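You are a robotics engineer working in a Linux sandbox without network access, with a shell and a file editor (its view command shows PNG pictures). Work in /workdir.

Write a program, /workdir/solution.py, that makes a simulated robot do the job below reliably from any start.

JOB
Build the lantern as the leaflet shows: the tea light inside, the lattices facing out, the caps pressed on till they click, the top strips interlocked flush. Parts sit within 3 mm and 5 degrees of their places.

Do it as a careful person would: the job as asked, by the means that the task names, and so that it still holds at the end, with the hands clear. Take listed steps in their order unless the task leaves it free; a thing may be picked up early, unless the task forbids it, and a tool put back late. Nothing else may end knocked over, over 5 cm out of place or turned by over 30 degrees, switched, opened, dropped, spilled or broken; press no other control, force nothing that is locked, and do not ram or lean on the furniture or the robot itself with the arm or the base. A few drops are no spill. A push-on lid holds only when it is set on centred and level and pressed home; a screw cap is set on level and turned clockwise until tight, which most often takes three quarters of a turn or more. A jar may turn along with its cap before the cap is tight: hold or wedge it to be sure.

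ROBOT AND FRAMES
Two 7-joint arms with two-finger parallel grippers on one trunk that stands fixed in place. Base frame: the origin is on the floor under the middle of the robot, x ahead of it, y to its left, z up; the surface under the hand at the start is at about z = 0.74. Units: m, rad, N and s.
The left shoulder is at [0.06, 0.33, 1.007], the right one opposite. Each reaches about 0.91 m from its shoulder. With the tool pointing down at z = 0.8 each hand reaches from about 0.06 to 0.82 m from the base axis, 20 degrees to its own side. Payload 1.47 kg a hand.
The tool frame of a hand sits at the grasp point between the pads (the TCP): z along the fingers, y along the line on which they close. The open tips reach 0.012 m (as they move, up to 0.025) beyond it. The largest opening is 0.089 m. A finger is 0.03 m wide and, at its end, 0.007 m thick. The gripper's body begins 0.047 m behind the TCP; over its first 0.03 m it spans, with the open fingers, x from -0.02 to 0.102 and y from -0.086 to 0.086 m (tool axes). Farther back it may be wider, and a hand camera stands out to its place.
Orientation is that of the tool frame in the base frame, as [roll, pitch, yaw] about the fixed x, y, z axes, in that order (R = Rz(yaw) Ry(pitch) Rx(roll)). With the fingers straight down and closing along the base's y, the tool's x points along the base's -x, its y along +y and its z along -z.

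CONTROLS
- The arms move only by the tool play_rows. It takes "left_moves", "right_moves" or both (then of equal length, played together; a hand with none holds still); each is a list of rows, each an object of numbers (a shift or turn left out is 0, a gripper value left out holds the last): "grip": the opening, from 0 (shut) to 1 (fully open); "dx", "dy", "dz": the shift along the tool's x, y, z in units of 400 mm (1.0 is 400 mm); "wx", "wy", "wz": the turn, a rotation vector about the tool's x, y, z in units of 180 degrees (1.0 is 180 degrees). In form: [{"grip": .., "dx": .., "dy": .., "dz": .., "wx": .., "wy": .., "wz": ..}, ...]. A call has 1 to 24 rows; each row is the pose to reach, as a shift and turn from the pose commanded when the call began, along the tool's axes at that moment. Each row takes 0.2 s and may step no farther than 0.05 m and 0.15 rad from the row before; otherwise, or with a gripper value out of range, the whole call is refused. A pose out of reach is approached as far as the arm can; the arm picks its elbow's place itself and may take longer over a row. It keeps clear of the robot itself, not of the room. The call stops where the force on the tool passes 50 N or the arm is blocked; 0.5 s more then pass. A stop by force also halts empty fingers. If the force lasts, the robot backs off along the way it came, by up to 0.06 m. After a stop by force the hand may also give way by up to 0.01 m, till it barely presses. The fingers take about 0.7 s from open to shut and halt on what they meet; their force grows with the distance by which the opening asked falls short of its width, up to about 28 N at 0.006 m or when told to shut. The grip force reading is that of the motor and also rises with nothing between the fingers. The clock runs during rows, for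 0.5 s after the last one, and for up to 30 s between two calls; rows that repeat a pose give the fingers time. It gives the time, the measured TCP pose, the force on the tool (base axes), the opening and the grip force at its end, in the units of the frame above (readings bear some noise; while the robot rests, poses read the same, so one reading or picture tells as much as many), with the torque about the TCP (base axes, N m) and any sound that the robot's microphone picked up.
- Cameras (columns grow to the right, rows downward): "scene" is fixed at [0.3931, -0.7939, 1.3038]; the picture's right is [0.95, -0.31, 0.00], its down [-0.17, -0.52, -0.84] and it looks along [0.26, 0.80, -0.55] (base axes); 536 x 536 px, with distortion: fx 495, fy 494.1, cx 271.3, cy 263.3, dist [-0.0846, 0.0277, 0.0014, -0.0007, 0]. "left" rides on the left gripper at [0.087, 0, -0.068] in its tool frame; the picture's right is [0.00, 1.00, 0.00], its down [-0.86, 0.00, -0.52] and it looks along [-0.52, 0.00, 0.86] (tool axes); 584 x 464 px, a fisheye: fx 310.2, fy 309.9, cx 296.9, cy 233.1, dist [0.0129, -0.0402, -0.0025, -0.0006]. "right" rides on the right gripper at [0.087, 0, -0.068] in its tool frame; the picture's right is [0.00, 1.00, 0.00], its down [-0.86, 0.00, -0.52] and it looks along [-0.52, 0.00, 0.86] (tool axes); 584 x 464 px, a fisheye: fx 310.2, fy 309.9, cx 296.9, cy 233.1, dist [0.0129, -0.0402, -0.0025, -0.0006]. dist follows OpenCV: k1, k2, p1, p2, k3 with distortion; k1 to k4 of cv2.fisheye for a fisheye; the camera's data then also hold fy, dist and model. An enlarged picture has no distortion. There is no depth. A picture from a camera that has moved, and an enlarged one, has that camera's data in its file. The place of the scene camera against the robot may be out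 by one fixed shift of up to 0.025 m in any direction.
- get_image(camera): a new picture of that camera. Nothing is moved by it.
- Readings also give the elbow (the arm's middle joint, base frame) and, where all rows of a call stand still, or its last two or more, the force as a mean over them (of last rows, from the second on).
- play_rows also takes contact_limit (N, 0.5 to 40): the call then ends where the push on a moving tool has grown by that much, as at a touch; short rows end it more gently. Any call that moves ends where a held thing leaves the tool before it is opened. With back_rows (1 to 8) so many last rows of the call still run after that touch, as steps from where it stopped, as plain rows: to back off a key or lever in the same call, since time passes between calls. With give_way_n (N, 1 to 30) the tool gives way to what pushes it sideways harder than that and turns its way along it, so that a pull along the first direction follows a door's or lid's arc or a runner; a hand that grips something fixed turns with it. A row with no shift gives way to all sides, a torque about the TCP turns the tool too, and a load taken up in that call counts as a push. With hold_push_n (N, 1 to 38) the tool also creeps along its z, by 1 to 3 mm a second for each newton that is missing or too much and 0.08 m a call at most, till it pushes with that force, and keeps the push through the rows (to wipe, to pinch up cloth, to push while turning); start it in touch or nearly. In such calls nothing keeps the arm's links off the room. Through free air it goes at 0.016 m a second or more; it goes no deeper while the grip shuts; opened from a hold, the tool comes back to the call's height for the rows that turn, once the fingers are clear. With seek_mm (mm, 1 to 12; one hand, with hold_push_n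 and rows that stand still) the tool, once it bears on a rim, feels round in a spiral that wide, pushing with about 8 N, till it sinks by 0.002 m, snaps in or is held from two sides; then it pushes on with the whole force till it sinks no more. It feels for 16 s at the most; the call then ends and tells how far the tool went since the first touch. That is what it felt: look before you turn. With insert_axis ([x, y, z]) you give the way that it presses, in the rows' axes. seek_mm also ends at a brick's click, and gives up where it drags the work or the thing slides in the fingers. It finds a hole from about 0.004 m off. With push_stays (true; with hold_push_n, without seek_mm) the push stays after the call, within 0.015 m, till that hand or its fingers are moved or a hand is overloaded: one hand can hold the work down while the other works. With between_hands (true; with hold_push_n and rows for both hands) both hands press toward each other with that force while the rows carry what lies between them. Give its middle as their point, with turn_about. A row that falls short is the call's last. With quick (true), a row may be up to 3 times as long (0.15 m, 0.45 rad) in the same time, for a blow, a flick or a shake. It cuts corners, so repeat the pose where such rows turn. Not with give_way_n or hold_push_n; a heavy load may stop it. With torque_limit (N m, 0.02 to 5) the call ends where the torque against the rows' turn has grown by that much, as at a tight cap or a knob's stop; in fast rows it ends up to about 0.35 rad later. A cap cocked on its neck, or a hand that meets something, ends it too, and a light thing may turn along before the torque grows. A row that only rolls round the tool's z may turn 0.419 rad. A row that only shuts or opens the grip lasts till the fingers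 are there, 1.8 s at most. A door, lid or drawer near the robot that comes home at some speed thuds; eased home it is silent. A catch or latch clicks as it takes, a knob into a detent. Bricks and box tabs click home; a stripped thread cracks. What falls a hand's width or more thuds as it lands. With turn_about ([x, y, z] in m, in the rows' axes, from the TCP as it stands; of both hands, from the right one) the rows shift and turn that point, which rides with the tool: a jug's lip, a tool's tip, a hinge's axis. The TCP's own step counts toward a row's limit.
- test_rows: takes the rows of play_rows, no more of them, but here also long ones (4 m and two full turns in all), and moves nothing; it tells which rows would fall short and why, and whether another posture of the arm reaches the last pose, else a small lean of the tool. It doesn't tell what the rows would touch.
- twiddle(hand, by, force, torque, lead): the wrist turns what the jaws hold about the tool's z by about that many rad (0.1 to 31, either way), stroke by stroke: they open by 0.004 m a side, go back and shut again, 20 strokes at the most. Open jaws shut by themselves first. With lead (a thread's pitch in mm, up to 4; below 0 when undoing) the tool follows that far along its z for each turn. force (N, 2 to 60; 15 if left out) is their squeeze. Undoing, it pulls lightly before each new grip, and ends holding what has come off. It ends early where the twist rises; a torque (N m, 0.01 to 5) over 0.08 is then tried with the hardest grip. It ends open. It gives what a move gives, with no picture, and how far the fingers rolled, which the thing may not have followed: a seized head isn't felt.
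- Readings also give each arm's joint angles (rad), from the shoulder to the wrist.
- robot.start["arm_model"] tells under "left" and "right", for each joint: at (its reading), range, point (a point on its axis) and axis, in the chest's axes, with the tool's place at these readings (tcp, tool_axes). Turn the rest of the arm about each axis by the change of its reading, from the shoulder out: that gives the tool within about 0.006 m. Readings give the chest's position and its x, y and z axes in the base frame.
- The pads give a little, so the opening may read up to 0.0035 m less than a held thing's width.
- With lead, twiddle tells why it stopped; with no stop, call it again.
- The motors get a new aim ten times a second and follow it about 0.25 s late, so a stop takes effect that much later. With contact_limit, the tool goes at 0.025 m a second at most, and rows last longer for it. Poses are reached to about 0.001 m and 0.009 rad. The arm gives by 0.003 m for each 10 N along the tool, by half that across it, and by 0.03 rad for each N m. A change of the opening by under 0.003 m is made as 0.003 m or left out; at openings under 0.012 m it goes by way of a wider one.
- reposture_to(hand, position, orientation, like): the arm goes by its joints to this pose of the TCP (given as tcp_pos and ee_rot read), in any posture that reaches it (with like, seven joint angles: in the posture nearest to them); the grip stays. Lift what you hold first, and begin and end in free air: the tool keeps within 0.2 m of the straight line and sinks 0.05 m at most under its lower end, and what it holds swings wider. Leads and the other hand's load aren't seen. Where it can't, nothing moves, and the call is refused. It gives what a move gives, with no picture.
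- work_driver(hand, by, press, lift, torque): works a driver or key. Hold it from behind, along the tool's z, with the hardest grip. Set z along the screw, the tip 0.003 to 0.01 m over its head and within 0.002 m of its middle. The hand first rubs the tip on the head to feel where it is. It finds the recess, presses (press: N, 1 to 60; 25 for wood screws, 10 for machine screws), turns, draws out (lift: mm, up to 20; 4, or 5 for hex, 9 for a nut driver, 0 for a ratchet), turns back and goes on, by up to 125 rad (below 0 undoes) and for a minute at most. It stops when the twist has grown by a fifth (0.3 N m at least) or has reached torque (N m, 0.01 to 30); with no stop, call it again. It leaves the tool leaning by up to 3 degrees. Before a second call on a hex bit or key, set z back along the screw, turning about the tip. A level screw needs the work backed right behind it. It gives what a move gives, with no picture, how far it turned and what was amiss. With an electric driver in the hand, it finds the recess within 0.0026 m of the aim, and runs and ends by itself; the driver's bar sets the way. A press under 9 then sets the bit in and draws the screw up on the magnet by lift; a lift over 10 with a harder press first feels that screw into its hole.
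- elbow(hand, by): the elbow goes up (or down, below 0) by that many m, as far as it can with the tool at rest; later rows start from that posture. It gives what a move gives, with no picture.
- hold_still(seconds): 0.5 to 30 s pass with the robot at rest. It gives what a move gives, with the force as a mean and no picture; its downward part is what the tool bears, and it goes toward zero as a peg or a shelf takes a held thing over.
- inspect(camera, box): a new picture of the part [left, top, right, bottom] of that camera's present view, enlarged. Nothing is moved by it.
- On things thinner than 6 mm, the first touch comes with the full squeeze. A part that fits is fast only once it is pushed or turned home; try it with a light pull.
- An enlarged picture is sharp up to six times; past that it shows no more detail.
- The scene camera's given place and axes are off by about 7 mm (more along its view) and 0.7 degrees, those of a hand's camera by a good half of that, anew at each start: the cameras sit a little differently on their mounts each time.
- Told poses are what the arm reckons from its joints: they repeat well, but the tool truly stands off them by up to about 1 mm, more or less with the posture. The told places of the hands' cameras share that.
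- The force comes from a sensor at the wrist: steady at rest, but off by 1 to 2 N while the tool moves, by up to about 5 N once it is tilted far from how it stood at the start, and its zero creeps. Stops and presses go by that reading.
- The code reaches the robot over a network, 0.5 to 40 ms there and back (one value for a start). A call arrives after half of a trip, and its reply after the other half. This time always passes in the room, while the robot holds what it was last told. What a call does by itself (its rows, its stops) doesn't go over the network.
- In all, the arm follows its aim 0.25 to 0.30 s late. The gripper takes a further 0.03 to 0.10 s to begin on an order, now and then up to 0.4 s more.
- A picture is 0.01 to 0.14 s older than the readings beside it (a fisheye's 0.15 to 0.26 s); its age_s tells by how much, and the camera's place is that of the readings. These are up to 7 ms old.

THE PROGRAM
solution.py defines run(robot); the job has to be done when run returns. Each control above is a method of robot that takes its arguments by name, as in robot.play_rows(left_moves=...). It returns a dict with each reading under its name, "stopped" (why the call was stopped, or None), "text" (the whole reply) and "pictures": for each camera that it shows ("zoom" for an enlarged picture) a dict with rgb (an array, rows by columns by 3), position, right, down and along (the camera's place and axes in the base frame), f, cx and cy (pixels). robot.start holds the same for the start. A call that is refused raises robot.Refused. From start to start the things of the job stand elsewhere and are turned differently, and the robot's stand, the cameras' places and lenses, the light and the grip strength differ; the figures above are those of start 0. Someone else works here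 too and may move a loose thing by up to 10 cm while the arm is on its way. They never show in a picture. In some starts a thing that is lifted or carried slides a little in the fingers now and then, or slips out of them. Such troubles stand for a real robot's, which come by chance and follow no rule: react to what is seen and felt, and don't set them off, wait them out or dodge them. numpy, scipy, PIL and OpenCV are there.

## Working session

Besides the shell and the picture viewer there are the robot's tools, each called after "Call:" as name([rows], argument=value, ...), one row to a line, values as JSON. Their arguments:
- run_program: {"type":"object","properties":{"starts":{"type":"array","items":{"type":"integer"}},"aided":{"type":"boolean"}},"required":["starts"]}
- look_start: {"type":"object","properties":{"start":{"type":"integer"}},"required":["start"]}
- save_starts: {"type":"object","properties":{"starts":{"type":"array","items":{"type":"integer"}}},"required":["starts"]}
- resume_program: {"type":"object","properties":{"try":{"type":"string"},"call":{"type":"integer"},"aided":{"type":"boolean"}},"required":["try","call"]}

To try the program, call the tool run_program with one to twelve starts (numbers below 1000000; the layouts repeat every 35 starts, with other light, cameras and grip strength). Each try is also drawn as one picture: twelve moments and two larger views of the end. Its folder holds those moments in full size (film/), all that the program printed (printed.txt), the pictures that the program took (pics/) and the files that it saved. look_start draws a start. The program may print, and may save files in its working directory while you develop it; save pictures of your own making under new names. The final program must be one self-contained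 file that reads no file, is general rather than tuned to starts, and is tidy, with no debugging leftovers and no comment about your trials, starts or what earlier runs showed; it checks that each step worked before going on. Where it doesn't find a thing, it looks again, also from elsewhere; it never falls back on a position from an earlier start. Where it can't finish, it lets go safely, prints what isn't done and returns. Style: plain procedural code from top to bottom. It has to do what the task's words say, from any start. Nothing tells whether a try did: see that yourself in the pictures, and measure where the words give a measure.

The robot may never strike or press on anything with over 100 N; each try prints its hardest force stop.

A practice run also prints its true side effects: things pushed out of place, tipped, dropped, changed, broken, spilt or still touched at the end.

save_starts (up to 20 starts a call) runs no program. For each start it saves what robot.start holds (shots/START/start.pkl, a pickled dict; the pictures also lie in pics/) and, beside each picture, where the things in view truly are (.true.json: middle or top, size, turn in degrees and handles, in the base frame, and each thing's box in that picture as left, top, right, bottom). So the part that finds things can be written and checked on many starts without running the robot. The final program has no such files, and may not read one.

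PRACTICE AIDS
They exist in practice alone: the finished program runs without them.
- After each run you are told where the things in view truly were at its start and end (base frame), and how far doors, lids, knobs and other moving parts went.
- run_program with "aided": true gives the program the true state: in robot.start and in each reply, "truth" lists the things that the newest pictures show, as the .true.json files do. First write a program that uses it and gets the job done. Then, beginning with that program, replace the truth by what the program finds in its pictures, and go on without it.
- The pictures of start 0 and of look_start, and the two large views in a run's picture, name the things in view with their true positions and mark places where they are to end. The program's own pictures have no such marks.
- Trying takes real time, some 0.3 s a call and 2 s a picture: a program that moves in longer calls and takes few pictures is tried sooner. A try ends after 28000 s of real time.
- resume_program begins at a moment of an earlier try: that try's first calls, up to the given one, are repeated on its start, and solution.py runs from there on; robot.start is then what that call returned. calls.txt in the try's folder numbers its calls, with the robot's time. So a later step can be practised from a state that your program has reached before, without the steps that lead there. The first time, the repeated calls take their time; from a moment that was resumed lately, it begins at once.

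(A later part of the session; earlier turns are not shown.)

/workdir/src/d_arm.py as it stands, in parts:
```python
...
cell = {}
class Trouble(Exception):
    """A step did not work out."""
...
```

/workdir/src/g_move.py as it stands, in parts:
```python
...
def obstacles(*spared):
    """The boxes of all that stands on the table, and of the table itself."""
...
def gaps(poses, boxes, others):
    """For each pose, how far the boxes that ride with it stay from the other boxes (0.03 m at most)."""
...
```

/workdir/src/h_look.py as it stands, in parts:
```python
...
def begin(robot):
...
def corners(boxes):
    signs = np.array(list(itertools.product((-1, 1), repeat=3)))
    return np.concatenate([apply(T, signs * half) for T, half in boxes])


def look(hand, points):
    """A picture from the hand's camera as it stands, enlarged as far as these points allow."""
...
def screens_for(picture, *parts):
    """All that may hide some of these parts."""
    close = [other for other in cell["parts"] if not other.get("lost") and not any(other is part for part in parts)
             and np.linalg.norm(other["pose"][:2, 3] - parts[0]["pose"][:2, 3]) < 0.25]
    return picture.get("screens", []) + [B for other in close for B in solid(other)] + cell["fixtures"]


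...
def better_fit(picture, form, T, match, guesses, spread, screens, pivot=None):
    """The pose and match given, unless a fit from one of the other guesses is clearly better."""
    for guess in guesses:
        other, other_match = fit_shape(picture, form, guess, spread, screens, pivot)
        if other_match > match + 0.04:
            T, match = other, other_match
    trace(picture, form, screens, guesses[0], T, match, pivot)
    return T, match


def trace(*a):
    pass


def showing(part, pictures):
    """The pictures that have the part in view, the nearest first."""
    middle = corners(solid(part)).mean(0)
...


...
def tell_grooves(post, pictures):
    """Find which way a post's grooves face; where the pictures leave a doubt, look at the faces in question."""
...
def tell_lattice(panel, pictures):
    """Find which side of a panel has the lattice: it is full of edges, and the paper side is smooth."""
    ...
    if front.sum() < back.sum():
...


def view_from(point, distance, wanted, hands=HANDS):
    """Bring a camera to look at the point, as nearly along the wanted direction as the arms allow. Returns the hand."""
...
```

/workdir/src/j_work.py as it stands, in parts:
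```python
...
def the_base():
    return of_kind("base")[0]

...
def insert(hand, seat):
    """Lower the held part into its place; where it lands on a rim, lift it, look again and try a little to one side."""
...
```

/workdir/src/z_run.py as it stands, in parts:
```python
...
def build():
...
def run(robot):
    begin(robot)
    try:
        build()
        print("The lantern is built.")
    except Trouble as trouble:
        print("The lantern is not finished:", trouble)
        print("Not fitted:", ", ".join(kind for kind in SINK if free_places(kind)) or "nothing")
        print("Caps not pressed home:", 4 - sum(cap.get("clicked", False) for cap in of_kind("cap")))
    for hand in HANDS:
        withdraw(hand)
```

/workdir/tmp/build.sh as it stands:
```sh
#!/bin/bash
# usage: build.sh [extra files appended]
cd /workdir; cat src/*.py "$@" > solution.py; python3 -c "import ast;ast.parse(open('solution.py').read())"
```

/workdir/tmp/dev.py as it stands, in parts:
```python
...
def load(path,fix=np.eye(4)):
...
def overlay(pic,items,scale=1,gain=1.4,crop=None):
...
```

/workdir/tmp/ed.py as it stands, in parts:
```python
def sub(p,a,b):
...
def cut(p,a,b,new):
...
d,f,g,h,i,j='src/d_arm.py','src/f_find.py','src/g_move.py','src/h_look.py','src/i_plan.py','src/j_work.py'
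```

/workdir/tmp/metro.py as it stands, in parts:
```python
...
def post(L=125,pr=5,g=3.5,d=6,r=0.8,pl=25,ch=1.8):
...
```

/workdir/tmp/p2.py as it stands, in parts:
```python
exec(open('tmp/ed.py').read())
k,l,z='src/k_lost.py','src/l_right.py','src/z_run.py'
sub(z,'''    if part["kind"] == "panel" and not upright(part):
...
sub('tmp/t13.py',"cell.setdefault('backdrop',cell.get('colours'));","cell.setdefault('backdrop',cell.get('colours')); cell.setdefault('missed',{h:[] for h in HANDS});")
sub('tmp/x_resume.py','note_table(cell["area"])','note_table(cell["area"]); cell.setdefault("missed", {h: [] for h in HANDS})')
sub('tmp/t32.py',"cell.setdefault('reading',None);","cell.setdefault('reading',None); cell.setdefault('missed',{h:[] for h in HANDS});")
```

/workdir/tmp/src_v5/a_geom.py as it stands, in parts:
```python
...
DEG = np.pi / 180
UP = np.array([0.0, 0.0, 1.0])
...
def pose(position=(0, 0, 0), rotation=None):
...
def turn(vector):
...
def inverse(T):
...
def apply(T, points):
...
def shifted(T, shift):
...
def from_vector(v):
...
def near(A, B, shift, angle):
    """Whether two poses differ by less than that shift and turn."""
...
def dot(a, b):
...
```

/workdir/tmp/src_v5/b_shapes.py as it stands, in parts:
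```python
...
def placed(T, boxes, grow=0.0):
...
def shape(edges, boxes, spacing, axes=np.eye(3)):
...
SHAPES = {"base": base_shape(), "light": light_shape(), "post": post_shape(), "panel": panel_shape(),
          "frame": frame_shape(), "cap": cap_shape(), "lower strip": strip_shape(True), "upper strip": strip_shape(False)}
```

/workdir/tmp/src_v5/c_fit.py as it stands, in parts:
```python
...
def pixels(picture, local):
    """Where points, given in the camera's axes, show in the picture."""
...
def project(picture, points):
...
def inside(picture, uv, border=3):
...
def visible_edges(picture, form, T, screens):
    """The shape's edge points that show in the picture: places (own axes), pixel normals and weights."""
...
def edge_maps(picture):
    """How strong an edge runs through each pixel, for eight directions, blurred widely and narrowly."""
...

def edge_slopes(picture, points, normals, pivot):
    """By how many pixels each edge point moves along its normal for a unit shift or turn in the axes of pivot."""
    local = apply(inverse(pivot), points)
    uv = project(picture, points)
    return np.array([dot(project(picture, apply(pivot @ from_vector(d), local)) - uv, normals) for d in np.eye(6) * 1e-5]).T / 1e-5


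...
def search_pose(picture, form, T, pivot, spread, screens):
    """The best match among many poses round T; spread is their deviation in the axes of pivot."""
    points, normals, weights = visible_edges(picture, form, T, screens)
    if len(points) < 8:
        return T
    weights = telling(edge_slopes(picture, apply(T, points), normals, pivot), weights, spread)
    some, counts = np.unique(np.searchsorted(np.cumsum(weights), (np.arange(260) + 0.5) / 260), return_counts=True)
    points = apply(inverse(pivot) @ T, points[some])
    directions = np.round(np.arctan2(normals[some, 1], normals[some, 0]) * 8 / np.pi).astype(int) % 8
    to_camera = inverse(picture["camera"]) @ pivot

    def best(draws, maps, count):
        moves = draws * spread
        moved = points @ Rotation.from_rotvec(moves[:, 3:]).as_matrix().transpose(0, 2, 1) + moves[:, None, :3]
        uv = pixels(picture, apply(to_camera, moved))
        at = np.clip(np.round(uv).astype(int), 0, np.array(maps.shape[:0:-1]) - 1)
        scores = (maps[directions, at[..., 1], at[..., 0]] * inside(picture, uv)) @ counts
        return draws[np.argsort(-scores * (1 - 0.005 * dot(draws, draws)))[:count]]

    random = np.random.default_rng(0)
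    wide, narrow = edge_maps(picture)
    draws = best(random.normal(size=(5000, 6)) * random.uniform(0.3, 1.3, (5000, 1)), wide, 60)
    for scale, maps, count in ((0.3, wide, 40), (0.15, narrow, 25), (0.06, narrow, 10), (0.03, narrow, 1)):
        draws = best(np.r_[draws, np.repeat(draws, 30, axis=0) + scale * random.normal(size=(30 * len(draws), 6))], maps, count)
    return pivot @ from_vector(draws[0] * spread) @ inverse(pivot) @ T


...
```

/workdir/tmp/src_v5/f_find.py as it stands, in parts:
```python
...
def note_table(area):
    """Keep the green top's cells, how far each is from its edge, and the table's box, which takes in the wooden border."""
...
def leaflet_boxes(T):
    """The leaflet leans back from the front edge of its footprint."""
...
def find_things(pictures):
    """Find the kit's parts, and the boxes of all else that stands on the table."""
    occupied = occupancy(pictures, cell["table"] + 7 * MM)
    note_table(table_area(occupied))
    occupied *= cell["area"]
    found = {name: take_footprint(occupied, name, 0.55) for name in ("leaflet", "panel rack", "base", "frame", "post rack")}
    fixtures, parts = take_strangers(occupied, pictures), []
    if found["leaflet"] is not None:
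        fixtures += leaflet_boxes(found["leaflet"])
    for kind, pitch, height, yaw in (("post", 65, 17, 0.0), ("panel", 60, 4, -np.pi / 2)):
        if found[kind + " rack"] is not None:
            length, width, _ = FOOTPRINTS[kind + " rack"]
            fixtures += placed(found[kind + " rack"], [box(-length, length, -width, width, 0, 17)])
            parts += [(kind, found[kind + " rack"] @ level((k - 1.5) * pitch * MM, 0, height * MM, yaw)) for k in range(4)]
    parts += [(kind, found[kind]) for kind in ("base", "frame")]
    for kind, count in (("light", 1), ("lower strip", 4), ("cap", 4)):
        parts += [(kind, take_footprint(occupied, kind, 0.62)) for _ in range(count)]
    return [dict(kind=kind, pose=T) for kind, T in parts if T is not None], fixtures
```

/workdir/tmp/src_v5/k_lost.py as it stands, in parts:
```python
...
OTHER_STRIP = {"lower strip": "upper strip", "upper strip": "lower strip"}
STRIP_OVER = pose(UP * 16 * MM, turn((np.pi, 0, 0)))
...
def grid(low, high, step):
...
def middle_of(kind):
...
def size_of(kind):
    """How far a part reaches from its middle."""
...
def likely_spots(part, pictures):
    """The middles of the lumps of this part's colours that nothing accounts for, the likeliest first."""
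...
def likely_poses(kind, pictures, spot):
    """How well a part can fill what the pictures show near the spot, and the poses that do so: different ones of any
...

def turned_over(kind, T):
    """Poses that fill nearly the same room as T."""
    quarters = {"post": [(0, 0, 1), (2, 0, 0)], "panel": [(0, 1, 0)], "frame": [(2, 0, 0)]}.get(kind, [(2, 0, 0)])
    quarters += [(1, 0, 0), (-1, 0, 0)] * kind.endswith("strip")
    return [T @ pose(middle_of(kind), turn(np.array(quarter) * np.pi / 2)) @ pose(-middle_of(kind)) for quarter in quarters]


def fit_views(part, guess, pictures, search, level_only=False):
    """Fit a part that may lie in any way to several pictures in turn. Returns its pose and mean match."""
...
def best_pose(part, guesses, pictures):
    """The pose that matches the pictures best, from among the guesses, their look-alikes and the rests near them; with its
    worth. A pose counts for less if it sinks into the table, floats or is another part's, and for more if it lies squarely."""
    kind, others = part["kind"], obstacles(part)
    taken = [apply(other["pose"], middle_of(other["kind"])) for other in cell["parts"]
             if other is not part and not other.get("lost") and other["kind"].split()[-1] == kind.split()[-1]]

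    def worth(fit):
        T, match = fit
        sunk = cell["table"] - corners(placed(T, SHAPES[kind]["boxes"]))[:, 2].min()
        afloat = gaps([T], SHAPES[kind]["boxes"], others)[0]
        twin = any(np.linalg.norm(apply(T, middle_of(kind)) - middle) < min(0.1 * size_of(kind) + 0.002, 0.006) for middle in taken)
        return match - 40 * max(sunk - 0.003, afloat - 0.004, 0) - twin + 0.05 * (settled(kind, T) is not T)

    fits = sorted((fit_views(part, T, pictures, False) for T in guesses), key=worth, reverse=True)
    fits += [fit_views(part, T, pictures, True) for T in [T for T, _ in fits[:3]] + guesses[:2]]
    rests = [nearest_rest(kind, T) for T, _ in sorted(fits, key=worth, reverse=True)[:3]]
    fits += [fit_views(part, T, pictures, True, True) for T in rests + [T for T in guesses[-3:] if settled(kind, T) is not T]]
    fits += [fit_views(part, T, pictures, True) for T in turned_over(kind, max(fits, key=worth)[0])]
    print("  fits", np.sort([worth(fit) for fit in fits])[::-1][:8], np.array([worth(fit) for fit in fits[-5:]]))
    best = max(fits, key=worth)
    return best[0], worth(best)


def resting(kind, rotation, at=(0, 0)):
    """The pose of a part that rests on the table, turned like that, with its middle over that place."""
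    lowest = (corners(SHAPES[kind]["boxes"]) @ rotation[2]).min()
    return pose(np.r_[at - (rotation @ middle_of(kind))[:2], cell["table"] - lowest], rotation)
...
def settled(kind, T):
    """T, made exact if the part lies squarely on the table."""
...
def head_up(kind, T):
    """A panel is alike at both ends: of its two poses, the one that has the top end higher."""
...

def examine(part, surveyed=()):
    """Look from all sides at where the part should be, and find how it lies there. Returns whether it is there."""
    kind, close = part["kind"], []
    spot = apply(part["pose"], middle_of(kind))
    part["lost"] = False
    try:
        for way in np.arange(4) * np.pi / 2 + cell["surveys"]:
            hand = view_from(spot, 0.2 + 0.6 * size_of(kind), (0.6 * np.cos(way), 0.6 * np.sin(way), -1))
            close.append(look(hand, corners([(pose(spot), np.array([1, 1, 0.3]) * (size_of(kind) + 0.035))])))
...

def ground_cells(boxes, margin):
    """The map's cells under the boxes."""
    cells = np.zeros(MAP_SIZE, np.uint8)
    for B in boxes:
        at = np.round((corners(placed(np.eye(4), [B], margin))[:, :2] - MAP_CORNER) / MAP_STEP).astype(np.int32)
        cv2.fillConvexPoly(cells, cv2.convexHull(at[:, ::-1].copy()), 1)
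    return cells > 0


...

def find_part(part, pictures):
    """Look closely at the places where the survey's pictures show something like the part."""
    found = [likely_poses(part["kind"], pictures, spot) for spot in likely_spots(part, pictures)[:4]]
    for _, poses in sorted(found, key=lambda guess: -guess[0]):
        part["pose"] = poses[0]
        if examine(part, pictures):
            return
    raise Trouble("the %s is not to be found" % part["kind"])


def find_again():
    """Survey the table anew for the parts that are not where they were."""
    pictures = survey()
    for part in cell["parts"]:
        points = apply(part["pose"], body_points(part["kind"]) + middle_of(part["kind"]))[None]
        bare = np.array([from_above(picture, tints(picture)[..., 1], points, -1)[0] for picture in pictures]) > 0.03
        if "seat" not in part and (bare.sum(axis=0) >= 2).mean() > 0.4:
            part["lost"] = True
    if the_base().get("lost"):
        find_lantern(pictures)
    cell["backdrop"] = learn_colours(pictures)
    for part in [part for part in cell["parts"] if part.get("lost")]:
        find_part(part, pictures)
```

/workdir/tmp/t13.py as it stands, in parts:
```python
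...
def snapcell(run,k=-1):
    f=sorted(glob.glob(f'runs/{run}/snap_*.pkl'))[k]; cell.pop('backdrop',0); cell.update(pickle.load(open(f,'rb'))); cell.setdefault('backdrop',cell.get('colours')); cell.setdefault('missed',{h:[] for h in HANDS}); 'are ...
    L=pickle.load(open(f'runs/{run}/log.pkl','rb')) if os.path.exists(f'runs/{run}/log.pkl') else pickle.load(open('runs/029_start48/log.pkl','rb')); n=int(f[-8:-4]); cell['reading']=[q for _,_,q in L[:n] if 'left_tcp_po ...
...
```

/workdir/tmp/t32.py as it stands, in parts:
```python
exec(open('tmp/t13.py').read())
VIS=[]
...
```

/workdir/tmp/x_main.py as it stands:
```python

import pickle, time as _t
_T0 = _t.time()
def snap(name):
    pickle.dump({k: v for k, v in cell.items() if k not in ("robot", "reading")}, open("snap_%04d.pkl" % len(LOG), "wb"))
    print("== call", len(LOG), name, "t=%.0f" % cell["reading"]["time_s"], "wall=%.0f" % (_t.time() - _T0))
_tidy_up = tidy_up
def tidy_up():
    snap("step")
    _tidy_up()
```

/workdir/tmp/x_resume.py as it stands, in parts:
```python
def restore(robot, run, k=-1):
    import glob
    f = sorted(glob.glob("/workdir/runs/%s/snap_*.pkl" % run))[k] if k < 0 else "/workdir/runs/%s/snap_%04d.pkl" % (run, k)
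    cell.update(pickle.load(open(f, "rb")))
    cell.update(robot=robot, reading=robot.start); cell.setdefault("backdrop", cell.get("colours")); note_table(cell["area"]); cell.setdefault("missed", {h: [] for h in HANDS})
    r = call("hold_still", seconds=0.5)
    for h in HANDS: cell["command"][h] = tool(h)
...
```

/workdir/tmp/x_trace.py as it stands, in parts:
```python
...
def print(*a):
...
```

View /workdir/tmp/m.png

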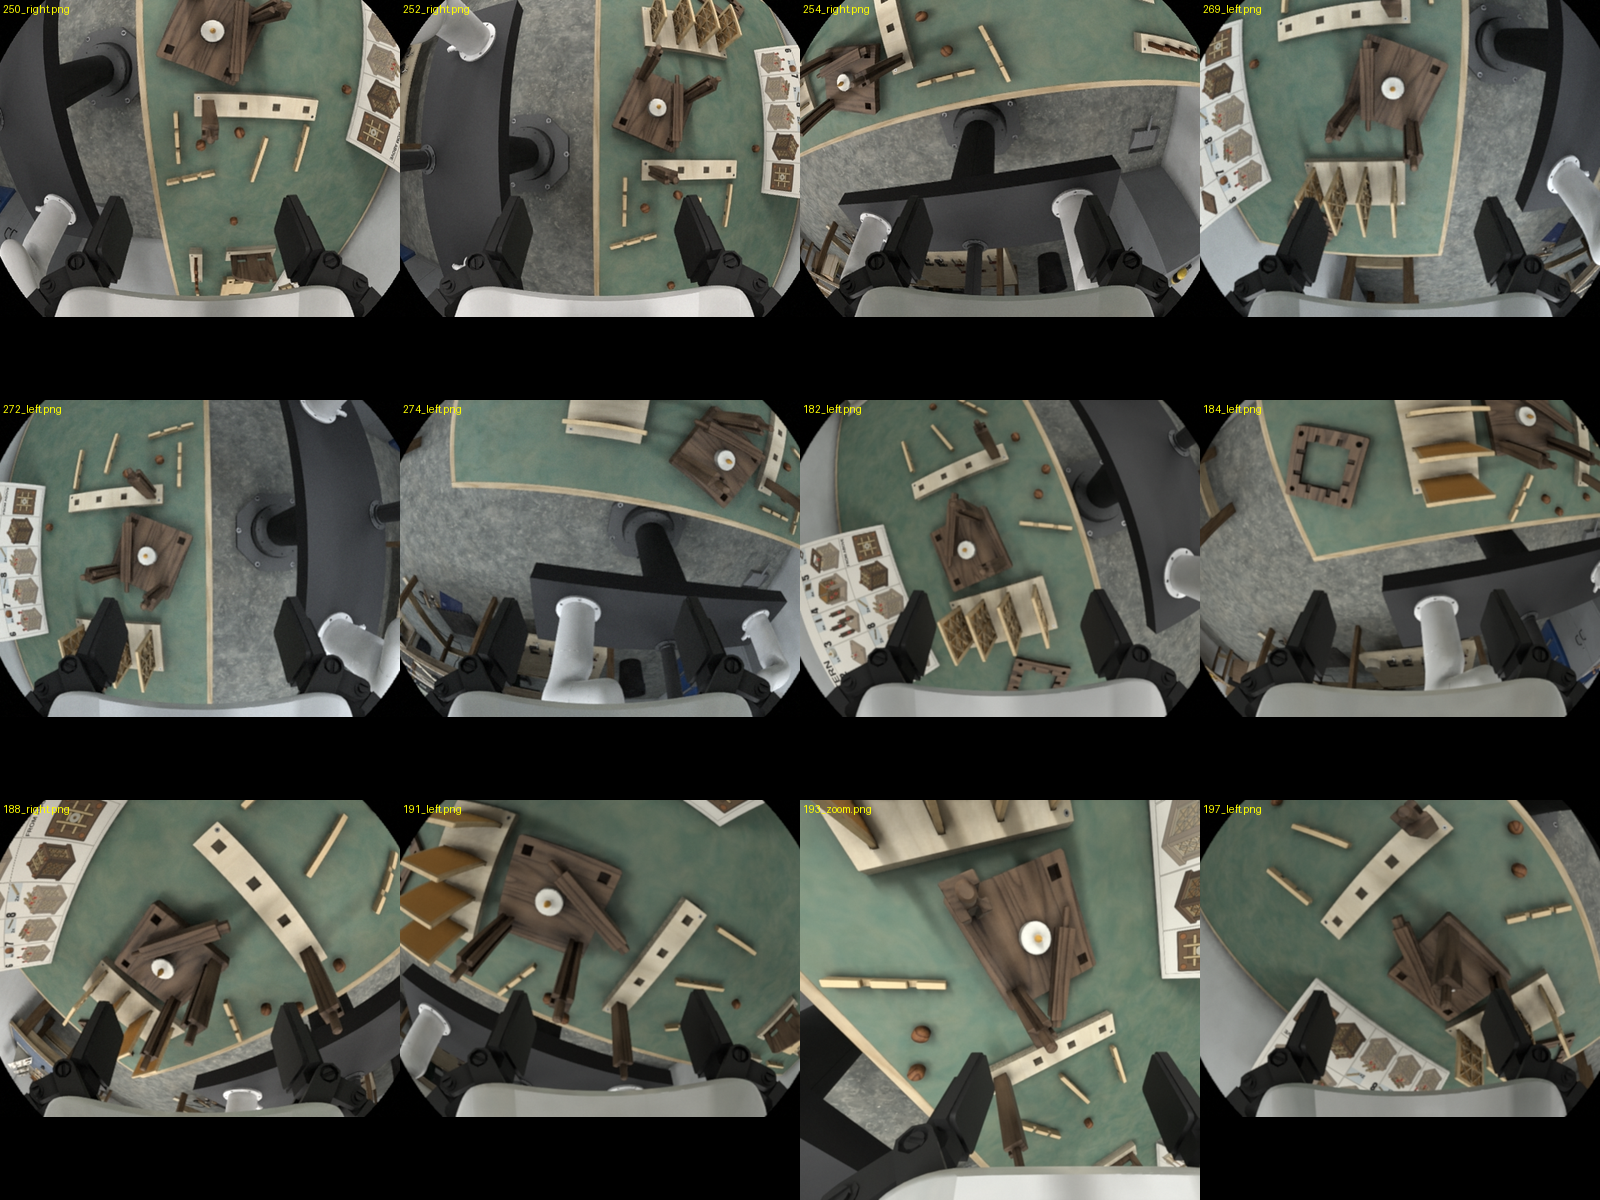

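```bash
cd /workdir && cat > tmp/p3.py <<'EOF'
exec(open('tmp/ed.py').read())
k,l,z='src/k_lost.py','src/l_right.py','src/z_run.py'
sub(k,'def turned_over(','''def poses_on_base(pictures):
    """Poses in which a post may lie on the base, where its colour does not give it away: those whose edges show best."""
    middle, found = apply(the_base()["pose"], UP * 0.022), []
    shifts = grid((-0.072, -0.072, 0), (0.073, 0.073, 0.001), 0.004).reshape(-1, 3) @ the_base()["pose"][:3, :3].T
    for yaw in np.arange(72) * 5 * DEG:
        T = shifted(resting("post", turn(UP * yaw) @ turn((0, np.pi / 2, 0)), middle[:2]), UP * 0.022)
        scores = np.zeros(len(shifts))
        for picture in pictures:
            points, normals, weights = (values[::3] for values in visible_edges(picture, SHAPES["post"], T, []))
            if len(points):
                scores += edge_values(picture, 0, project(picture, apply(T, points) + shifts[:, None]), normals) @ weights / weights.sum()
        found += [(scores[k], shifted(T, shifts[k])) for k in np.argsort(-scores)[:40]]
    poses = []
    for _, T in sorted(found, key=lambda guess: -guess[0]):
        if (len(poses) < 20 and not any(near(T, other, 0.008, 6 * DEG) for other in poses)
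                and gaps([T], SHAPES["post"]["boxes"], obstacles())[0] > -0.004):
            poses.append(T)
    return poses


def turned_over(''')
c='src/c_fit.py'
sub(c,'def edge_slopes(','''def edge_values(picture, sharp, uv, normals):
    """What the widely (0) or narrowly (1) blurred maps say of edges with these normals at these pixels."""
    maps = edge_maps(picture)[sharp]
    directions = np.round(np.arctan2(normals[:, 1], normals[:, 0]) * 8 / np.pi).astype(int) % 8
    at = np.clip(np.round(uv).astype(int), 0, np.array(maps.shape[:0:-1]) - 1)
    return maps[directions, at[..., 1], at[..., 0]] * inside(picture, uv)


def edge_slopes(''')
cut(c,'''    directions = np.round(np.arctan2(normals[some, 1]''','''    return pivot @ from_vector(draws[0]''','''    to_camera = inverse(picture["camera"]) @ pivot

    def best(draws, sharp, count):
        moves = draws * spread
        moved = points @ Rotation.from_rotvec(moves[:, 3:]).as_matrix().transpose(0, 2, 1) + moves[:, None, :3]
        scores = edge_values(picture, sharp, pixels(picture, apply(to_camera, moved)), normals[some]) @ counts
        return draws[np.argsort(-scores * (1 - 0.005 * dot(draws, draws)))[:count]]

    random = np.random.default_rng(0)
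    draws = best(random.normal(size=(5000, 6)) * random.uniform(0.3, 1.3, (5000, 1)), 0, 60)
    for scale, sharp, count in ((0.3, 0, 40), (0.15, 1, 25), (0.06, 1, 10), (0.03, 1, 1)):
        draws = best(np.r_[draws, np.repeat(draws, 30, axis=0) + scale * random.normal(size=(30 * len(draws), 6))], sharp, count)
''')
cut(k,'''    worth. A pose counts''','''    fits = sorted(''','''    worth. A pose counts for less if it sinks into things, floats or is another part's, and for more if it lies squarely."""
    kind, others = part["kind"], obstacles(part)
    supports = [B for B in others if not any(B is sheet for sheet in cell["leaflet"])]
    taken = [apply(other["pose"], middle_of(other["kind"])) for other in cell["parts"]
             if other is not part and not other.get("lost") and other["kind"].split()[-1] == kind.split()[-1]]

    def worth(fit):
        T, match = fit
        sunk = cell["table"] - corners(placed(T, SHAPES[kind]["boxes"]))[:, 2].min()
        afloat = gaps([T], SHAPES[kind]["boxes"], supports)[0]
        buried = -gaps([T], SHAPES[kind]["boxes"], others)[0] * (abs(T[2, 2]) < 0.98)
        twin = any(np.linalg.norm(apply(T, middle_of(kind)) - middle) < min(0.1 * size_of(kind) + 0.002, 0.006) for middle in taken)
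        return match - 40 * max(sunk - 0.003, afloat - 0.004, 0.4 * (buried - 0.006), 0) - twin + 0.05 * (settled(kind, T) is not T)

''')
sub(f,'''    if found["leaflet"] is not None:
        fixtures += leaflet_boxes(found["leaflet"])''','''    cell["leaflet"] = [] if found["leaflet"] is None else leaflet_boxes(found["leaflet"])
    fixtures += cell["leaflet"]''')
sub('tmp/t13.py',"cell.setdefault('backdrop',cell.get('colours'));","cell.setdefault('backdrop',cell.get('colours')); cell['leaflet']=[B for B in cell['fixtures'] if abs(B[1][1]-0.212)<1e-6];")
sub('tmp/x_resume.py','note_table(cell["area"]);','note_table(cell["area"]); cell["leaflet"] = [B for B in cell["fixtures"] if abs(B[1][1] - 0.212) < 1e-6];')
EOF
python3 tmp/p3.py; cat > tmp/t40.py <<'EOF'
exec(open('tmp/t13.py').read())
ims=[]
for run,snap,names in [('032_start144',202,'250_right 252_right 269_left 272_left'),('032_start154',119,'188_right 191_left 193_zoom 197_left'),('032_start155',128,None)]:
    snapcell(run,[i for i,f in enumerate(sorted(glob.glob(f'runs/{run}/snap_*.pkl'))) if int(f[-8:-4])==snap][0])
    FITS,PICS=pickle.load(open(f'runs/{run}/fits.pkl','rb'))
    if run.endswith('144'):
        P=[load(f'runs/{run}/pics/{n}.png',cell['camera_fix'][n.split('_')[1]]) for n in names.split()]
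    else:
        ns=[f['n'] for f in FITS if f['guess'] is f['T'] and f['pivot'] is None][:4]
        P=[dict(PICS[n],rgb=cv2.imdecode(PICS[n]['png'],1)) for n in ns]
    part=[p for p in cell['parts'] if p.get('lost')][0]
    t=time.time(); G=poses_on_base(P); print(run,len(G),time.time()-t)
    print([round(fit_views(part,T,P,False)[1],2) for T in G])
    t=time.time(); T,m=best_pose(part,G,P); print(m,apply(T,middle_of('post')).round(3).tolist(),T[2,:3],time.time()-t)
    ims.append(np.hstack([cv2.resize(overlay(p,[('post',G[0]),('post',T)],2,1.4,60),(400,400)) for p in P]))
Image.fromarray(np.vstack(ims)).save('tmp/m.png')
EOF
timeout 500 python3 tmp/t40.py
```

```text
032_start144 20 3.0708558559417725
[np.float64(0.96), np.float64(0.8), np.float64(0.86), np.float64(0.96), np.float64(0.78), np.float64(0.97), np.float64(0.42), np.float64(0.79), np.float64(0.86), np.float64(0.86), np.float64(0.87), np.float64(0.71), np.float64(0.98), np.float64(0.87), np.float64(0.71), np.float64(0.82), np.float64(0.75), np.float64(0.81), np.float64(0.86), np.float64(0.94)]
  fits [0.98 0.97 0.97 0.96 0.96 0.96 0.96 0.95] [0.82 0.8  0.8  0.96 0.81]
0.9815435120667618 [0.572, 0.113, 0.772] [-0.98 -0.19 -0.02] 11.750879287719727
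032_start154 20 2.6515259742736816
[np.float64(0.68), np.float64(0.83), np.float64(0.69), np.float64(0.58), np.float64(0.7), np.float64(0.67), np.float64(0.63), np.float64(0.61), np.float64(0.82), np.float64(0.65), np.float64(0.61), np.float64(0.84), np.float64(0.61), np.float64(0.58), np.float64(0.56), np.float64(0.62), np.float64(0.57), np.float64(0.54), np.float64(0.58), np.float64(0.53)]
  fits [0.84 0.83 0.83 0.83 0.83 0.83 0.83 0.82] [0.57 0.58 0.58 0.83 0.6 ]
0.8358907075482206 [0.562, 0.065, 0.773] [-1.   -0.02  0.  ] 11.87259292602539
032_start155 20 3.196133613586426
[np.float64(0.75), np.float64(0.73), np.float64(0.73), np.float64(0.68), np.float64(0.83), np.float64(0.62), np.float64(0.62), np.float64(0.7), np.float64(0.69), np.float64(0.65), np.float64(0.55), np.float64(0.83), np.float64(0.65), np.float64(0.54), np.float64(0.57), np.float64(0.49), np.float64(0.47), np.float64(0.45), np.float64(0.46), np.float64(0.42)]
  fits [0.9  0.83 0.83 0.75 0.75 0.74 0.74 0.73] [0.66 0.66 0.53 0.9  0.71]
0.8957746169993608 [0.516, 0.039, 0.774] [-0.02  1.   -0.  ] 10.460148096084595
```

View /workdir/tmp/m.png

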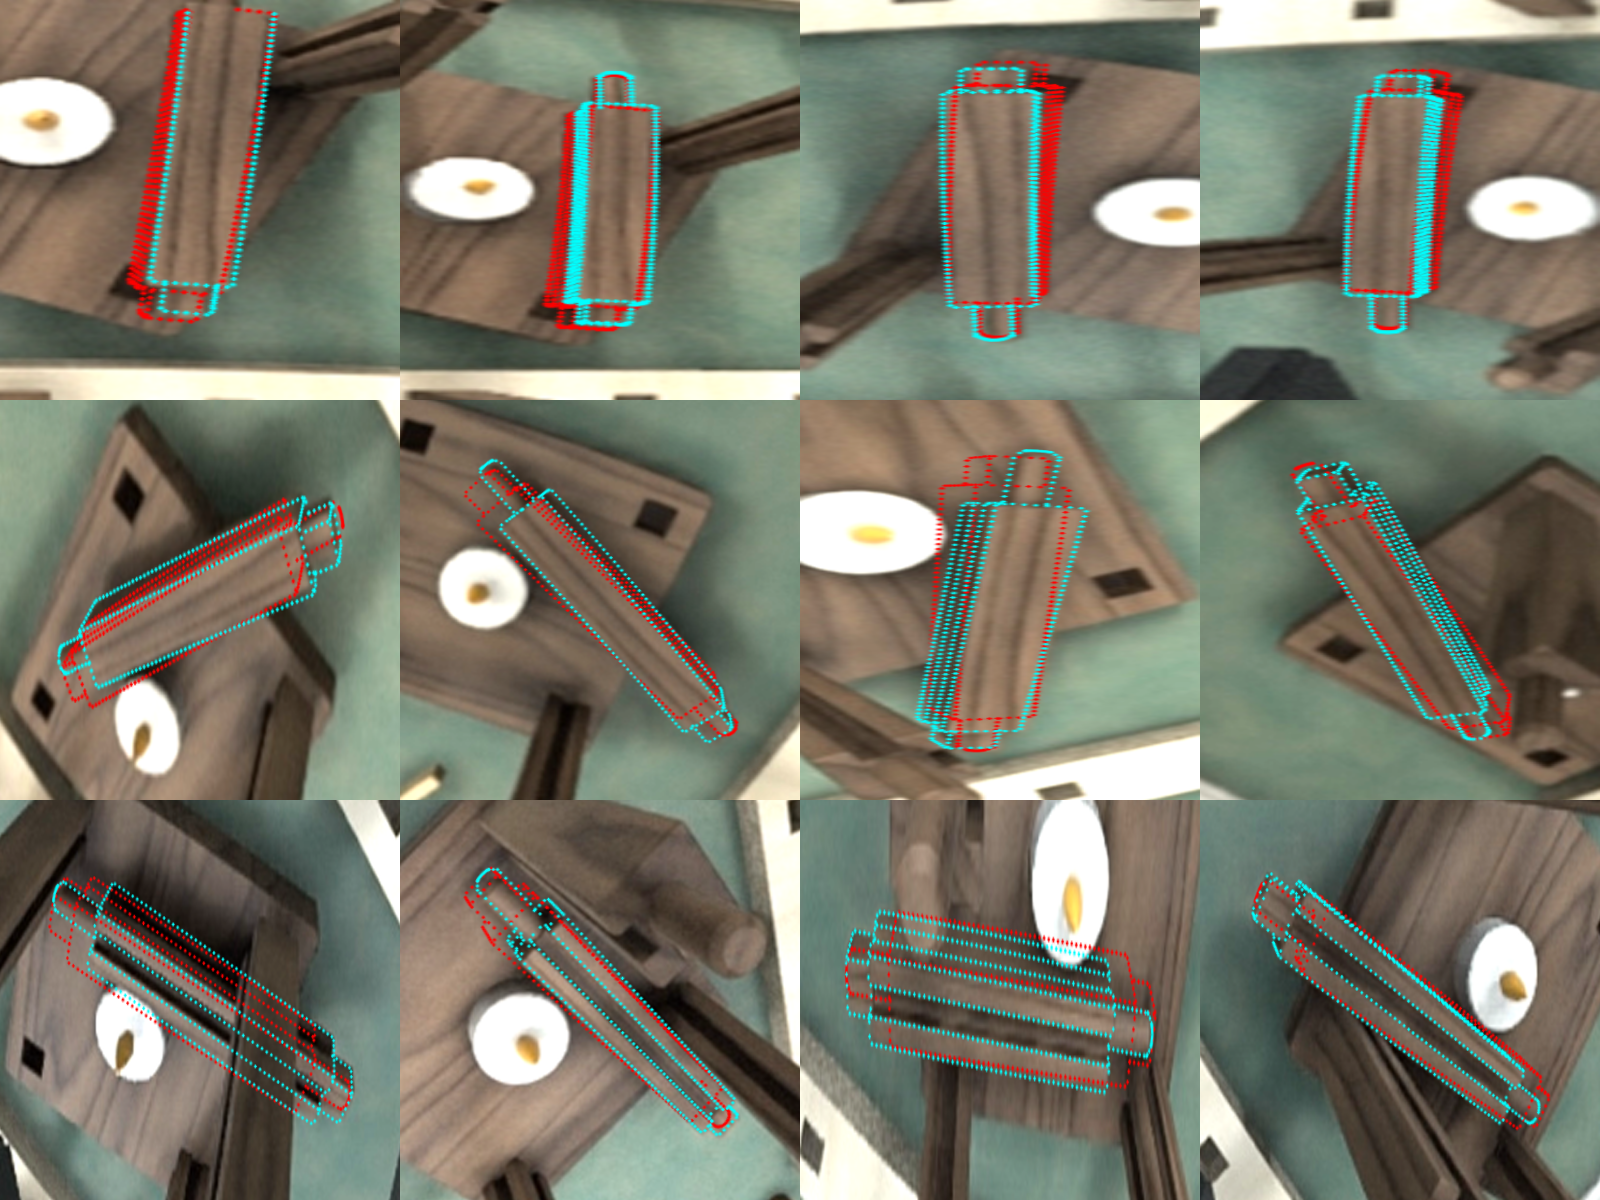

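```bash
cd /workdir && cat > tmp/p4.py <<'EOF'
exec(open('tmp/ed.py').read())
k,l,z='src/k_lost.py','src/l_right.py','src/z_run.py'
cut(k,'def examine(','def ground_cells(','''def study(part, spot, surveyed=()):
    """Look at a spot from all sides. Returns the worth of the part's likeliest pose there, that pose and the pictures."""
    kind, close = part["kind"], []
    part.update(lost=False, pose=shifted(part["pose"], spot - apply(part["pose"], middle_of(kind))))
    for way in np.arange(4) * np.pi / 2 + cell["surveys"]:
        try:
            hand = view_from(spot, 0.2 + 0.6 * size_of(kind), (0.6 * np.cos(way), 0.6 * np.sin(way), -1))
            close.append(look(hand, corners([(pose(spot), np.array([1, 1, 0.3]) * (size_of(kind) + 0.035))])))
        except Trouble as trouble:
            print("Trouble:", trouble)
    part["lost"] = True
    if len(close) < 2:
        return 0.0, part["pose"], close
    guesses = likely_poses(kind, close + list(surveyed), spot)[1]
    if kind == "post" and np.linalg.norm(spot - the_base()["pose"][:3, 3]) < 0.14:
        guesses = poses_on_base(close) + guesses
    T, worth = best_pose(part, guesses, close)
    for picture in close:
        trace(picture, SHAPES[kind], screens_for(picture, part), T, T, worth, None)
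    return worth, T, close


def adopt(part, worth, T, close, surveyed=()):
    """Take it that the part lies as study() has found, if that is sure enough; and tell its sides apart."""
    if worth < 0.72:
        return
    kind, T = part["kind"], head_up(part["kind"], T)
    if kind.endswith("strip") and T[2, 2] < -0.5:
        part["kind"], T = OTHER_STRIP[kind], T @ STRIP_OVER
    part.pop("notches", None)
    part.update(lost=False, pose=settled(kind, T))
    if kind == "post":
        tell_grooves(part, close)
    if kind == "panel":
        tell_lattice(part, showing(part, surveyed) or close)
    print("found", part["kind"], round(worth, 2), apply(part["pose"], middle_of(kind)).round(4).tolist(), part["pose"][2, :3], part["pose"] is T)


def examine(part):
    """Find how a part lies that has been moved; it counts as lost if it is not about where it should be."""
    adopt(part, *study(part, apply(part["pose"], middle_of(part["kind"]))))


''')
cut(k,'def find_part(','def find_again(','''def find_part(part, pictures):
    """Look closely at the places where the survey's pictures show something like the part, and at the base for a post."""
    kind, findings = part["kind"], []
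    guesses = sorted((likely_poses(kind, pictures, spot) for spot in likely_spots(part, pictures)[:4]), key=lambda guess: -guess[0])
    guesses = [poses[0] for _, poses in guesses]
    if kind == "post":
        guesses.insert(1, shifted(resting(kind, turn((0, np.pi / 2, 0)), the_base()["pose"][:2, 3]), UP * 0.022))
    for part["pose"] in guesses:
        findings.append(study(part, apply(part["pose"], middle_of(kind)), pictures))
        if findings[-1][0] > 0.9:
            break
    if findings:
        adopt(part, *max(findings, key=lambda finding: finding[0]), pictures)
    if part["lost"]:
        raise Trouble("the %s is not to be found" % kind)


''')
sub(k,'''def study(part, spot, surveyed=()):
    """Look at a spot from all sides. Returns the worth of the part's likeliest pose there, that pose and the pictures."""
    kind, close = part["kind"], []
    part.update(lost=False, pose=shifted(part["pose"], spot - apply(part["pose"], middle_of(kind))))
''','''def study(part, guess, surveyed=()):
    """Look from all sides at where the part may be. Returns the worth of its likeliest pose there, that pose and the pictures."""
    kind, spot, close = part["kind"], apply(guess, middle_of(part["kind"])), []
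    part.update(lost=False, pose=guess)
''')
sub(k,'''    adopt(part, *study(part, apply(part["pose"], middle_of(part["kind"]))))''','''    adopt(part, *study(part, part["pose"]))''')
sub(k,'''    for part["pose"] in guesses:
        findings.append(study(part, apply(part["pose"], middle_of(kind)), pictures))''','''    for guess in guesses:
        findings.append(study(part, guess, pictures))''')
sub(k,'''    kind, findings = part["kind"], []
''','''    kind, last_known, findings = part["kind"], part["pose"], []
''')
sub(k,'''    if part["lost"]:
        raise Trouble("the %s is not to be found" % kind)''','''    if part["lost"]:
        part["pose"] = last_known
        raise Trouble("the %s is not to be found" % kind)''')
sub(z,'''    begin(robot)
    try:
        build()
        print("The lantern is built.")
    except Trouble as trouble:''','''    begin(robot)
    try:
        build()
        print("The lantern is built.")
    except Exception as trouble:''')
EOF
python3 tmp/p4.py; bash tmp/build.sh; (timeout 570 python3 tmp/t36.py 032_start143 032_start147 032_start151 2>&1 | tail -40)
```

```text
032_start143 #13 post old 0.96 new 0.95 d=0.4 [ 1. -0. -0.] [ 1. -0. -0.] 12s
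032_start143 #20 post old 0.97 new 1.01 d=0.5 [-0.    0.01  1.  ] [-0.01 -0.    1.  ] 9s
032_start143 #38 panel old 1.05 new 1.05 d=0.0 [-0.02 -1.   -0.01] [ 0.02 -1.    0.01] 8s
032_start143 #60 panel old 1.05 new 1.05 d=0.0 [ 0.01 -1.    0.01] [-0.01  1.    0.01] 10s
032_start143 #66 panel old 1.04 new 1.03 d=1.8 [-0.   -0.01  1.  ] [0.01 0.   1.  ] 9s
032_start143 #71 panel old 0.44 new 0.43 d=0.1 [-0.  1. -0.] [-0.  1. -0.] 9s
032_start143 #75 panel old 0.98 new 0.98 d=0.1 [-0.02 -0.98  0.19] [-0.02  0.98 -0.19] 9s
032_start143 #80 panel old 0.70 new 0.70 d=0.5 [-0.  1.  0.] [0. 1. 0.] 8s
032_start143 #84 lower strip old 1.02 new 1.02 d=0.7 [0.01 0.   1.  ] [ 0.01 -0.    1.  ] 11s
032_start143 #88 panel old 0.48 new 0.47 d=0.2 [-0.  1.  0.] [-0.  1.  0.] 9s
032_start143 #92 panel old 0.36 new 0.42 d=48.3 [-0.  1.  0.] [ 1.  0. -0.] 8s
032_start143 #96 panel old 0.41 new 0.41 d=0.7 [0. 1. 0.] [0. 1. 0.] 9s
032_start143 #100 panel old 0.93 new 0.56 d=28.3 [1.   0.03 0.03] [ 0. -0.  1.] 7s
032_start147 #16 post old 0.98 new 0.96 d=0.2 [ 1.   -0.01 -0.  ] [ 1.   -0.01 -0.  ] 14s
032_start147 #22 post old 1.01 new 0.78 d=2.7 [ 0. -0.  1.] [ 0. -0.  1.] 10s
032_start147 #53 panel old 0.93 new 0.92 d=0.0 [-0.02 -1.    0.01] [-0.02 -1.    0.01] 7s
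032_start147 #57 panel old 0.77 new 0.93 d=10.0 [-0.  1. -0.] [-0.02  0.98  0.2 ] 9s
032_start147 #61 panel old 0.96 new 0.95 d=1.6 [ 0.04  0.99 -0.16] [-0.04  0.98  0.18] 8s
032_start147 #65 panel old 0.95 new 0.95 d=0.3 [ 0.03  0.98 -0.18] [-0.03  0.98  0.18] 8s
032_start147 #69 panel old 0.89 new 0.94 d=10.2 [-0.03  0.98  0.17] [ 0.03 -0.99  0.15] 8s
032_start147 #73 panel old 0.92 new 0.89 d=10.4 [ 0.04 -0.99  0.15] [-0.04  0.99  0.16] 8s
032_start147 #77 panel old 1.05 new 1.05 d=0.1 [0.02 1.   0.01] [0.02 1.   0.01] 10s
032_start147 #81 panel old 1.05 new 1.05 d=0.0 [-0.02 -1.    0.  ] [0.02 1.   0.  ] 10s
032_start147 #87 panel old 0.98 new 0.98 d=0.0 [0.07 0.98 0.19] [-0.07  0.98 -0.19] 9s
032_start147 #91 panel old 1.05 new 1.05 d=0.0 [ 0.  1. -0.] [ 0.  1. -0.] 11s
032_start151 #11 post old 0.74 new 0.72 d=3.0 [-0.95  0.3   0.01] [-0.79 -0.62 -0.02] 11s
032_start151 #16 post old 0.96 new 0.95 d=0.1 [-1.   -0.01 -0.01] [-1.   -0.01 -0.01] 11s
032_start151 #22 post old 0.99 new 0.91 d=3.7 [-0.  0.  1.] [-0.  0.  1.] 11s
032_start151 #27 post old 1.00 new 1.00 d=0.1 [ 1. -0. -0.] [ 1. -0. -0.] 13s
032_start151 #33 post old 0.97 new 0.76 d=3.8 [-0.   -0.01  1.  ] [-0.  0.  1.] 11s
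032_start151 #63 panel old 0.97 new 0.97 d=56.6 [0.16 0.08 0.98] [ 0. -0.  1.] 9s
032_start151 #109 lower strip old 0.83 new 0.82 d=0.0 [ 0. -1. -0.] [-0. -1. -0.] 11s
032_start151 #115 lower strip old 1.01 new 1.01 d=2.1 [ 1.  0. -0.] [-1.   -0.01 -0.01] 12s
```

```bash
cd /workdir && python3 - <<'EOF'
exec(open('tmp/ed.py').read())
k='src/k_lost.py'
sub(k,'''    guesses = likely_poses(kind, close + list(surveyed), spot)[1]
''','''    guesses = [guess] + likely_poses(kind, close + list(surveyed), spot)[1]
''')
sub(k,'''        guesses = poses_on_base(close) + guesses''','''        guesses[2:2] = poses_on_base(close)''')
sub(k,'''[T for T, _ in fits[:3]] + guesses[:2]]''','''[T for T, _ in fits[:3]] + guesses[:3]]''')
EOF
timeout 200 python3 tmp/t37.py 032_start147 22 | tail -5
```

```text
cap [ 0.71 -0.28  0.74] 0 
cap [ 0.62 -0.38  0.74] 0 
  filling 0.55 4
  fits [0.78 0.78 0.77 0.76 0.74 0.73 0.73 0.71] [0.76 0.74 0.42 0.68 0.35]
0.7842758263221167 [ 0.62 -0.09  0.82] [ 0.62 -0.09  0.82]
```

View /workdir/tmp/m.png

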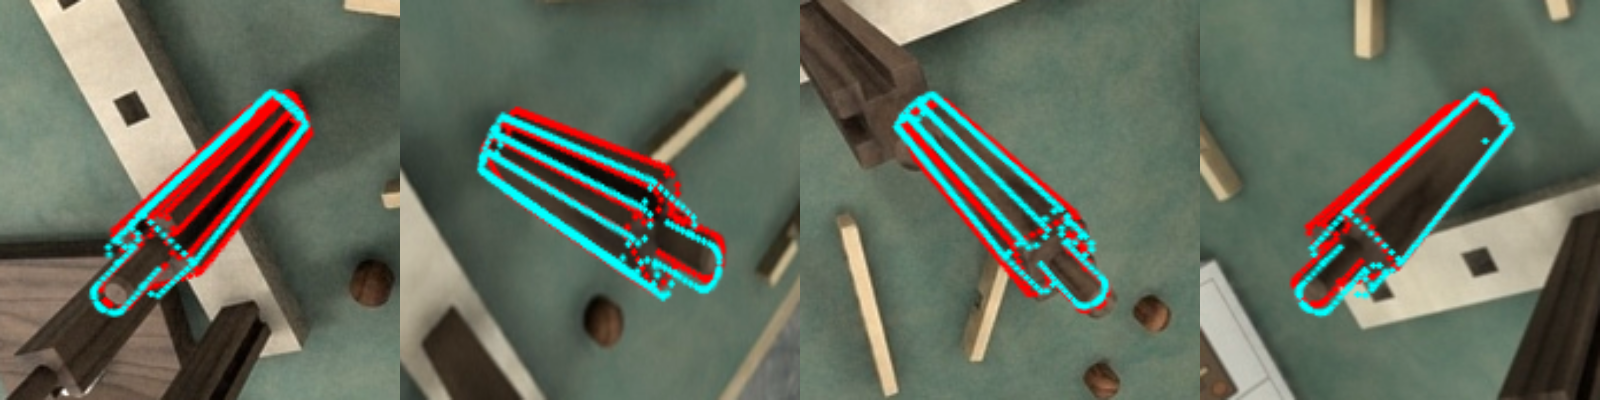

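```bash
cd /workdir && python3 - <<'EOF'
exec(open('tmp/ed.py').read())
k='src/k_lost.py'
sub(k,'''{"post": [(0, 0, 1), (2, 0, 0)], "panel"''','''{"post": [(0, 0, spin) for spin in (0.25, 0.5, 0.75, 1, 2, 3)] + [(2, 0, 0)], "panel"''')
sub(k,'''    fits += [fit_views(part, T, pictures, True) for T in turned_over(kind, max(fits, key=worth)[0])]
    print("  fits", np.sort([worth(fit) for fit in fits])[::-1][:8], np.array([worth(fit) for fit in fits[-5:]]))
    best = max(fits, key=worth)
''','''    best = max(fits, key=worth)
    for _ in range(3):
        before, best = best, max([best] + [fit_views(part, T, pictures, True) for T in turned_over(kind, best[0])], key=worth)
        if worth(best) < worth(before) + 0.02:
            break
    print("  fits", np.sort([worth(fit) for fit in fits])[::-1][:8], round(worth(best), 2))
''')
EOF
(timeout 570 python3 tmp/t36.py 032_start151 032_start154 032_start155 2>&1 | grep post) & (timeout 570 python3 tmp/t36.py 032_start147 032_start153 2>&1 | grep -v panel); wait
```

```text
032_start151 #11 post old 0.74 new 0.93 d=0.7 [-0.95  0.3   0.01] [-1.   -0.02  0.  ] 26s
032_start151 #16 post old 0.96 new 0.95 d=0.1 [-1.   -0.01 -0.01] [-1.   -0.01 -0.01] 19s
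032_start151 #22 post old 0.99 new 0.93 d=0.5 [-0.  0.  1.] [-0.  0.  1.] 18s
032_start151 #27 post old 1.00 new 1.00 d=0.1 [ 1. -0. -0.] [ 1. -0. -0.] 23s
032_start151 #33 post old 0.97 new 0.97 d=0.1 [-0.   -0.01  1.  ] [-0.   -0.01  1.  ] 34s
032_start154 #17 post old 0.78 new 0.94 d=213.6 [-0.  1. -0.] [-0.01 -0.01  1.  ] 18s
032_start155 #20 post old 0.88 new 0.92 d=0.2 [ 0.02 -1.    0.  ] [ 1.    0.02 -0.  ] 32s
032_start147 #16 post old 0.98 new 0.96 d=0.2 [ 1.   -0.01 -0.  ] [ 1.   -0.01 -0.  ] 25s
032_start147 #22 post old 1.01 new 1.00 d=0.1 [ 0. -0.  1.] [ 0. -0.  1.] 30s
032_start153 #8 post old 0.92 new 0.91 d=0.1 [ 1.   -0.01 -0.08] [ 1.   -0.02 -0.08] 24s
032_start153 #12 upper strip old 1.03 new 1.03 d=0.1 [-0.   -0.01  1.  ] [0.   0.01 1.  ] 15s
032_start153 #16 upper strip old 0.35 new 0.42 d=51.7 [ 1.  0. -0.] [ 0.02 -0.01 -1.  ] 9s
032_start153 #20 upper strip old 1.01 new 1.00 d=0.0 [-0.   -1.    0.02] [-0.   -1.    0.02] 11s
032_start153 #27 post old 0.99 new 0.98 d=0.0 [ 1.  0. -0.] [ 1.  0. -0.] 14s
032_start153 #33 post old 0.99 new 0.98 d=0.0 [0.01 0.   1.  ] [0.01 0.   1.  ] 24s
032_start153 #57 lower strip old 0.35 new 0.41 d=186.4 [-0.82 -0.57 -0.03] [-0.  0. -1.] 6s
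032_start153 #61 lower strip old 0.43 new 0.05 d=164.4 [-0.01  0.17 -0.99] [ 0. -0.  1.] 3s
032_start153 #65 lower strip old 1.01 new 1.00 d=0.2 [ 0.01  0.   -1.  ] [-0.01 -0.   -1.  ] 11s
032_start153 #69 upper strip old 0.22 new 0.17 d=0.9 [-0.  1.  0.] [-0.01  1.    0.  ] 3s
032_start153 #73 upper strip old 0.45 new 0.41 d=10.2 [-0.    0.58  0.81] [-0.   -0.82  0.57] 9s
032_start153 #77 upper strip old 1.02 new 1.02 d=0.1 [-0. -0. -1.] [ 0.  0. -1.] 11s
032_start153 #147 lower strip old 0.31 new 0.32 d=9.1 [ 0.01 -1.    0.  ] [ 0.02  1.   -0.  ] 5s
032_start153 #151 lower strip old 0.39 new 0.36 d=0.4 [ 0.  1. -0.] [0. 1. 0.] 5s
032_start153 #155 lower strip old 1.04 new 1.04 d=0.0 [-0.    0.01  1.  ] [-0.    0.01  1.  ] 10s
032_start153 #165 upper strip old 0.99 new 0.98 d=0.1 [-0.01 -1.   -0.02] [ 0.01  1.   -0.02] 14s
032_start153 #171 upper strip old 1.03 new 1.01 d=0.2 [-1. -0.  0.] [-1. -0. -0.] 15s
032_start153 #176 upper strip old 0.98 new 0.97 d=0.1 [0. 1. 0.] [0. 1. 0.] 18s
032_start153 #182 upper strip old 1.02 new 1.01 d=1.0 [-1. -0.  0.] [-1. -0. -0.] 15s
032_start153 #188 upper strip old 1.02 new 1.01 d=0.1 [-0.01  0.05  1.  ] [-0.01  0.06  1.  ] 15s
```

```bash
cd /workdir && bash tmp/build.sh tmp/x_main.py tmp/x_drop.py tmp/x_trace.py tmp/x_log.py; python3 -m pyflakes solution.py 2>/dev/null | head
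```

```text
(no output)
```

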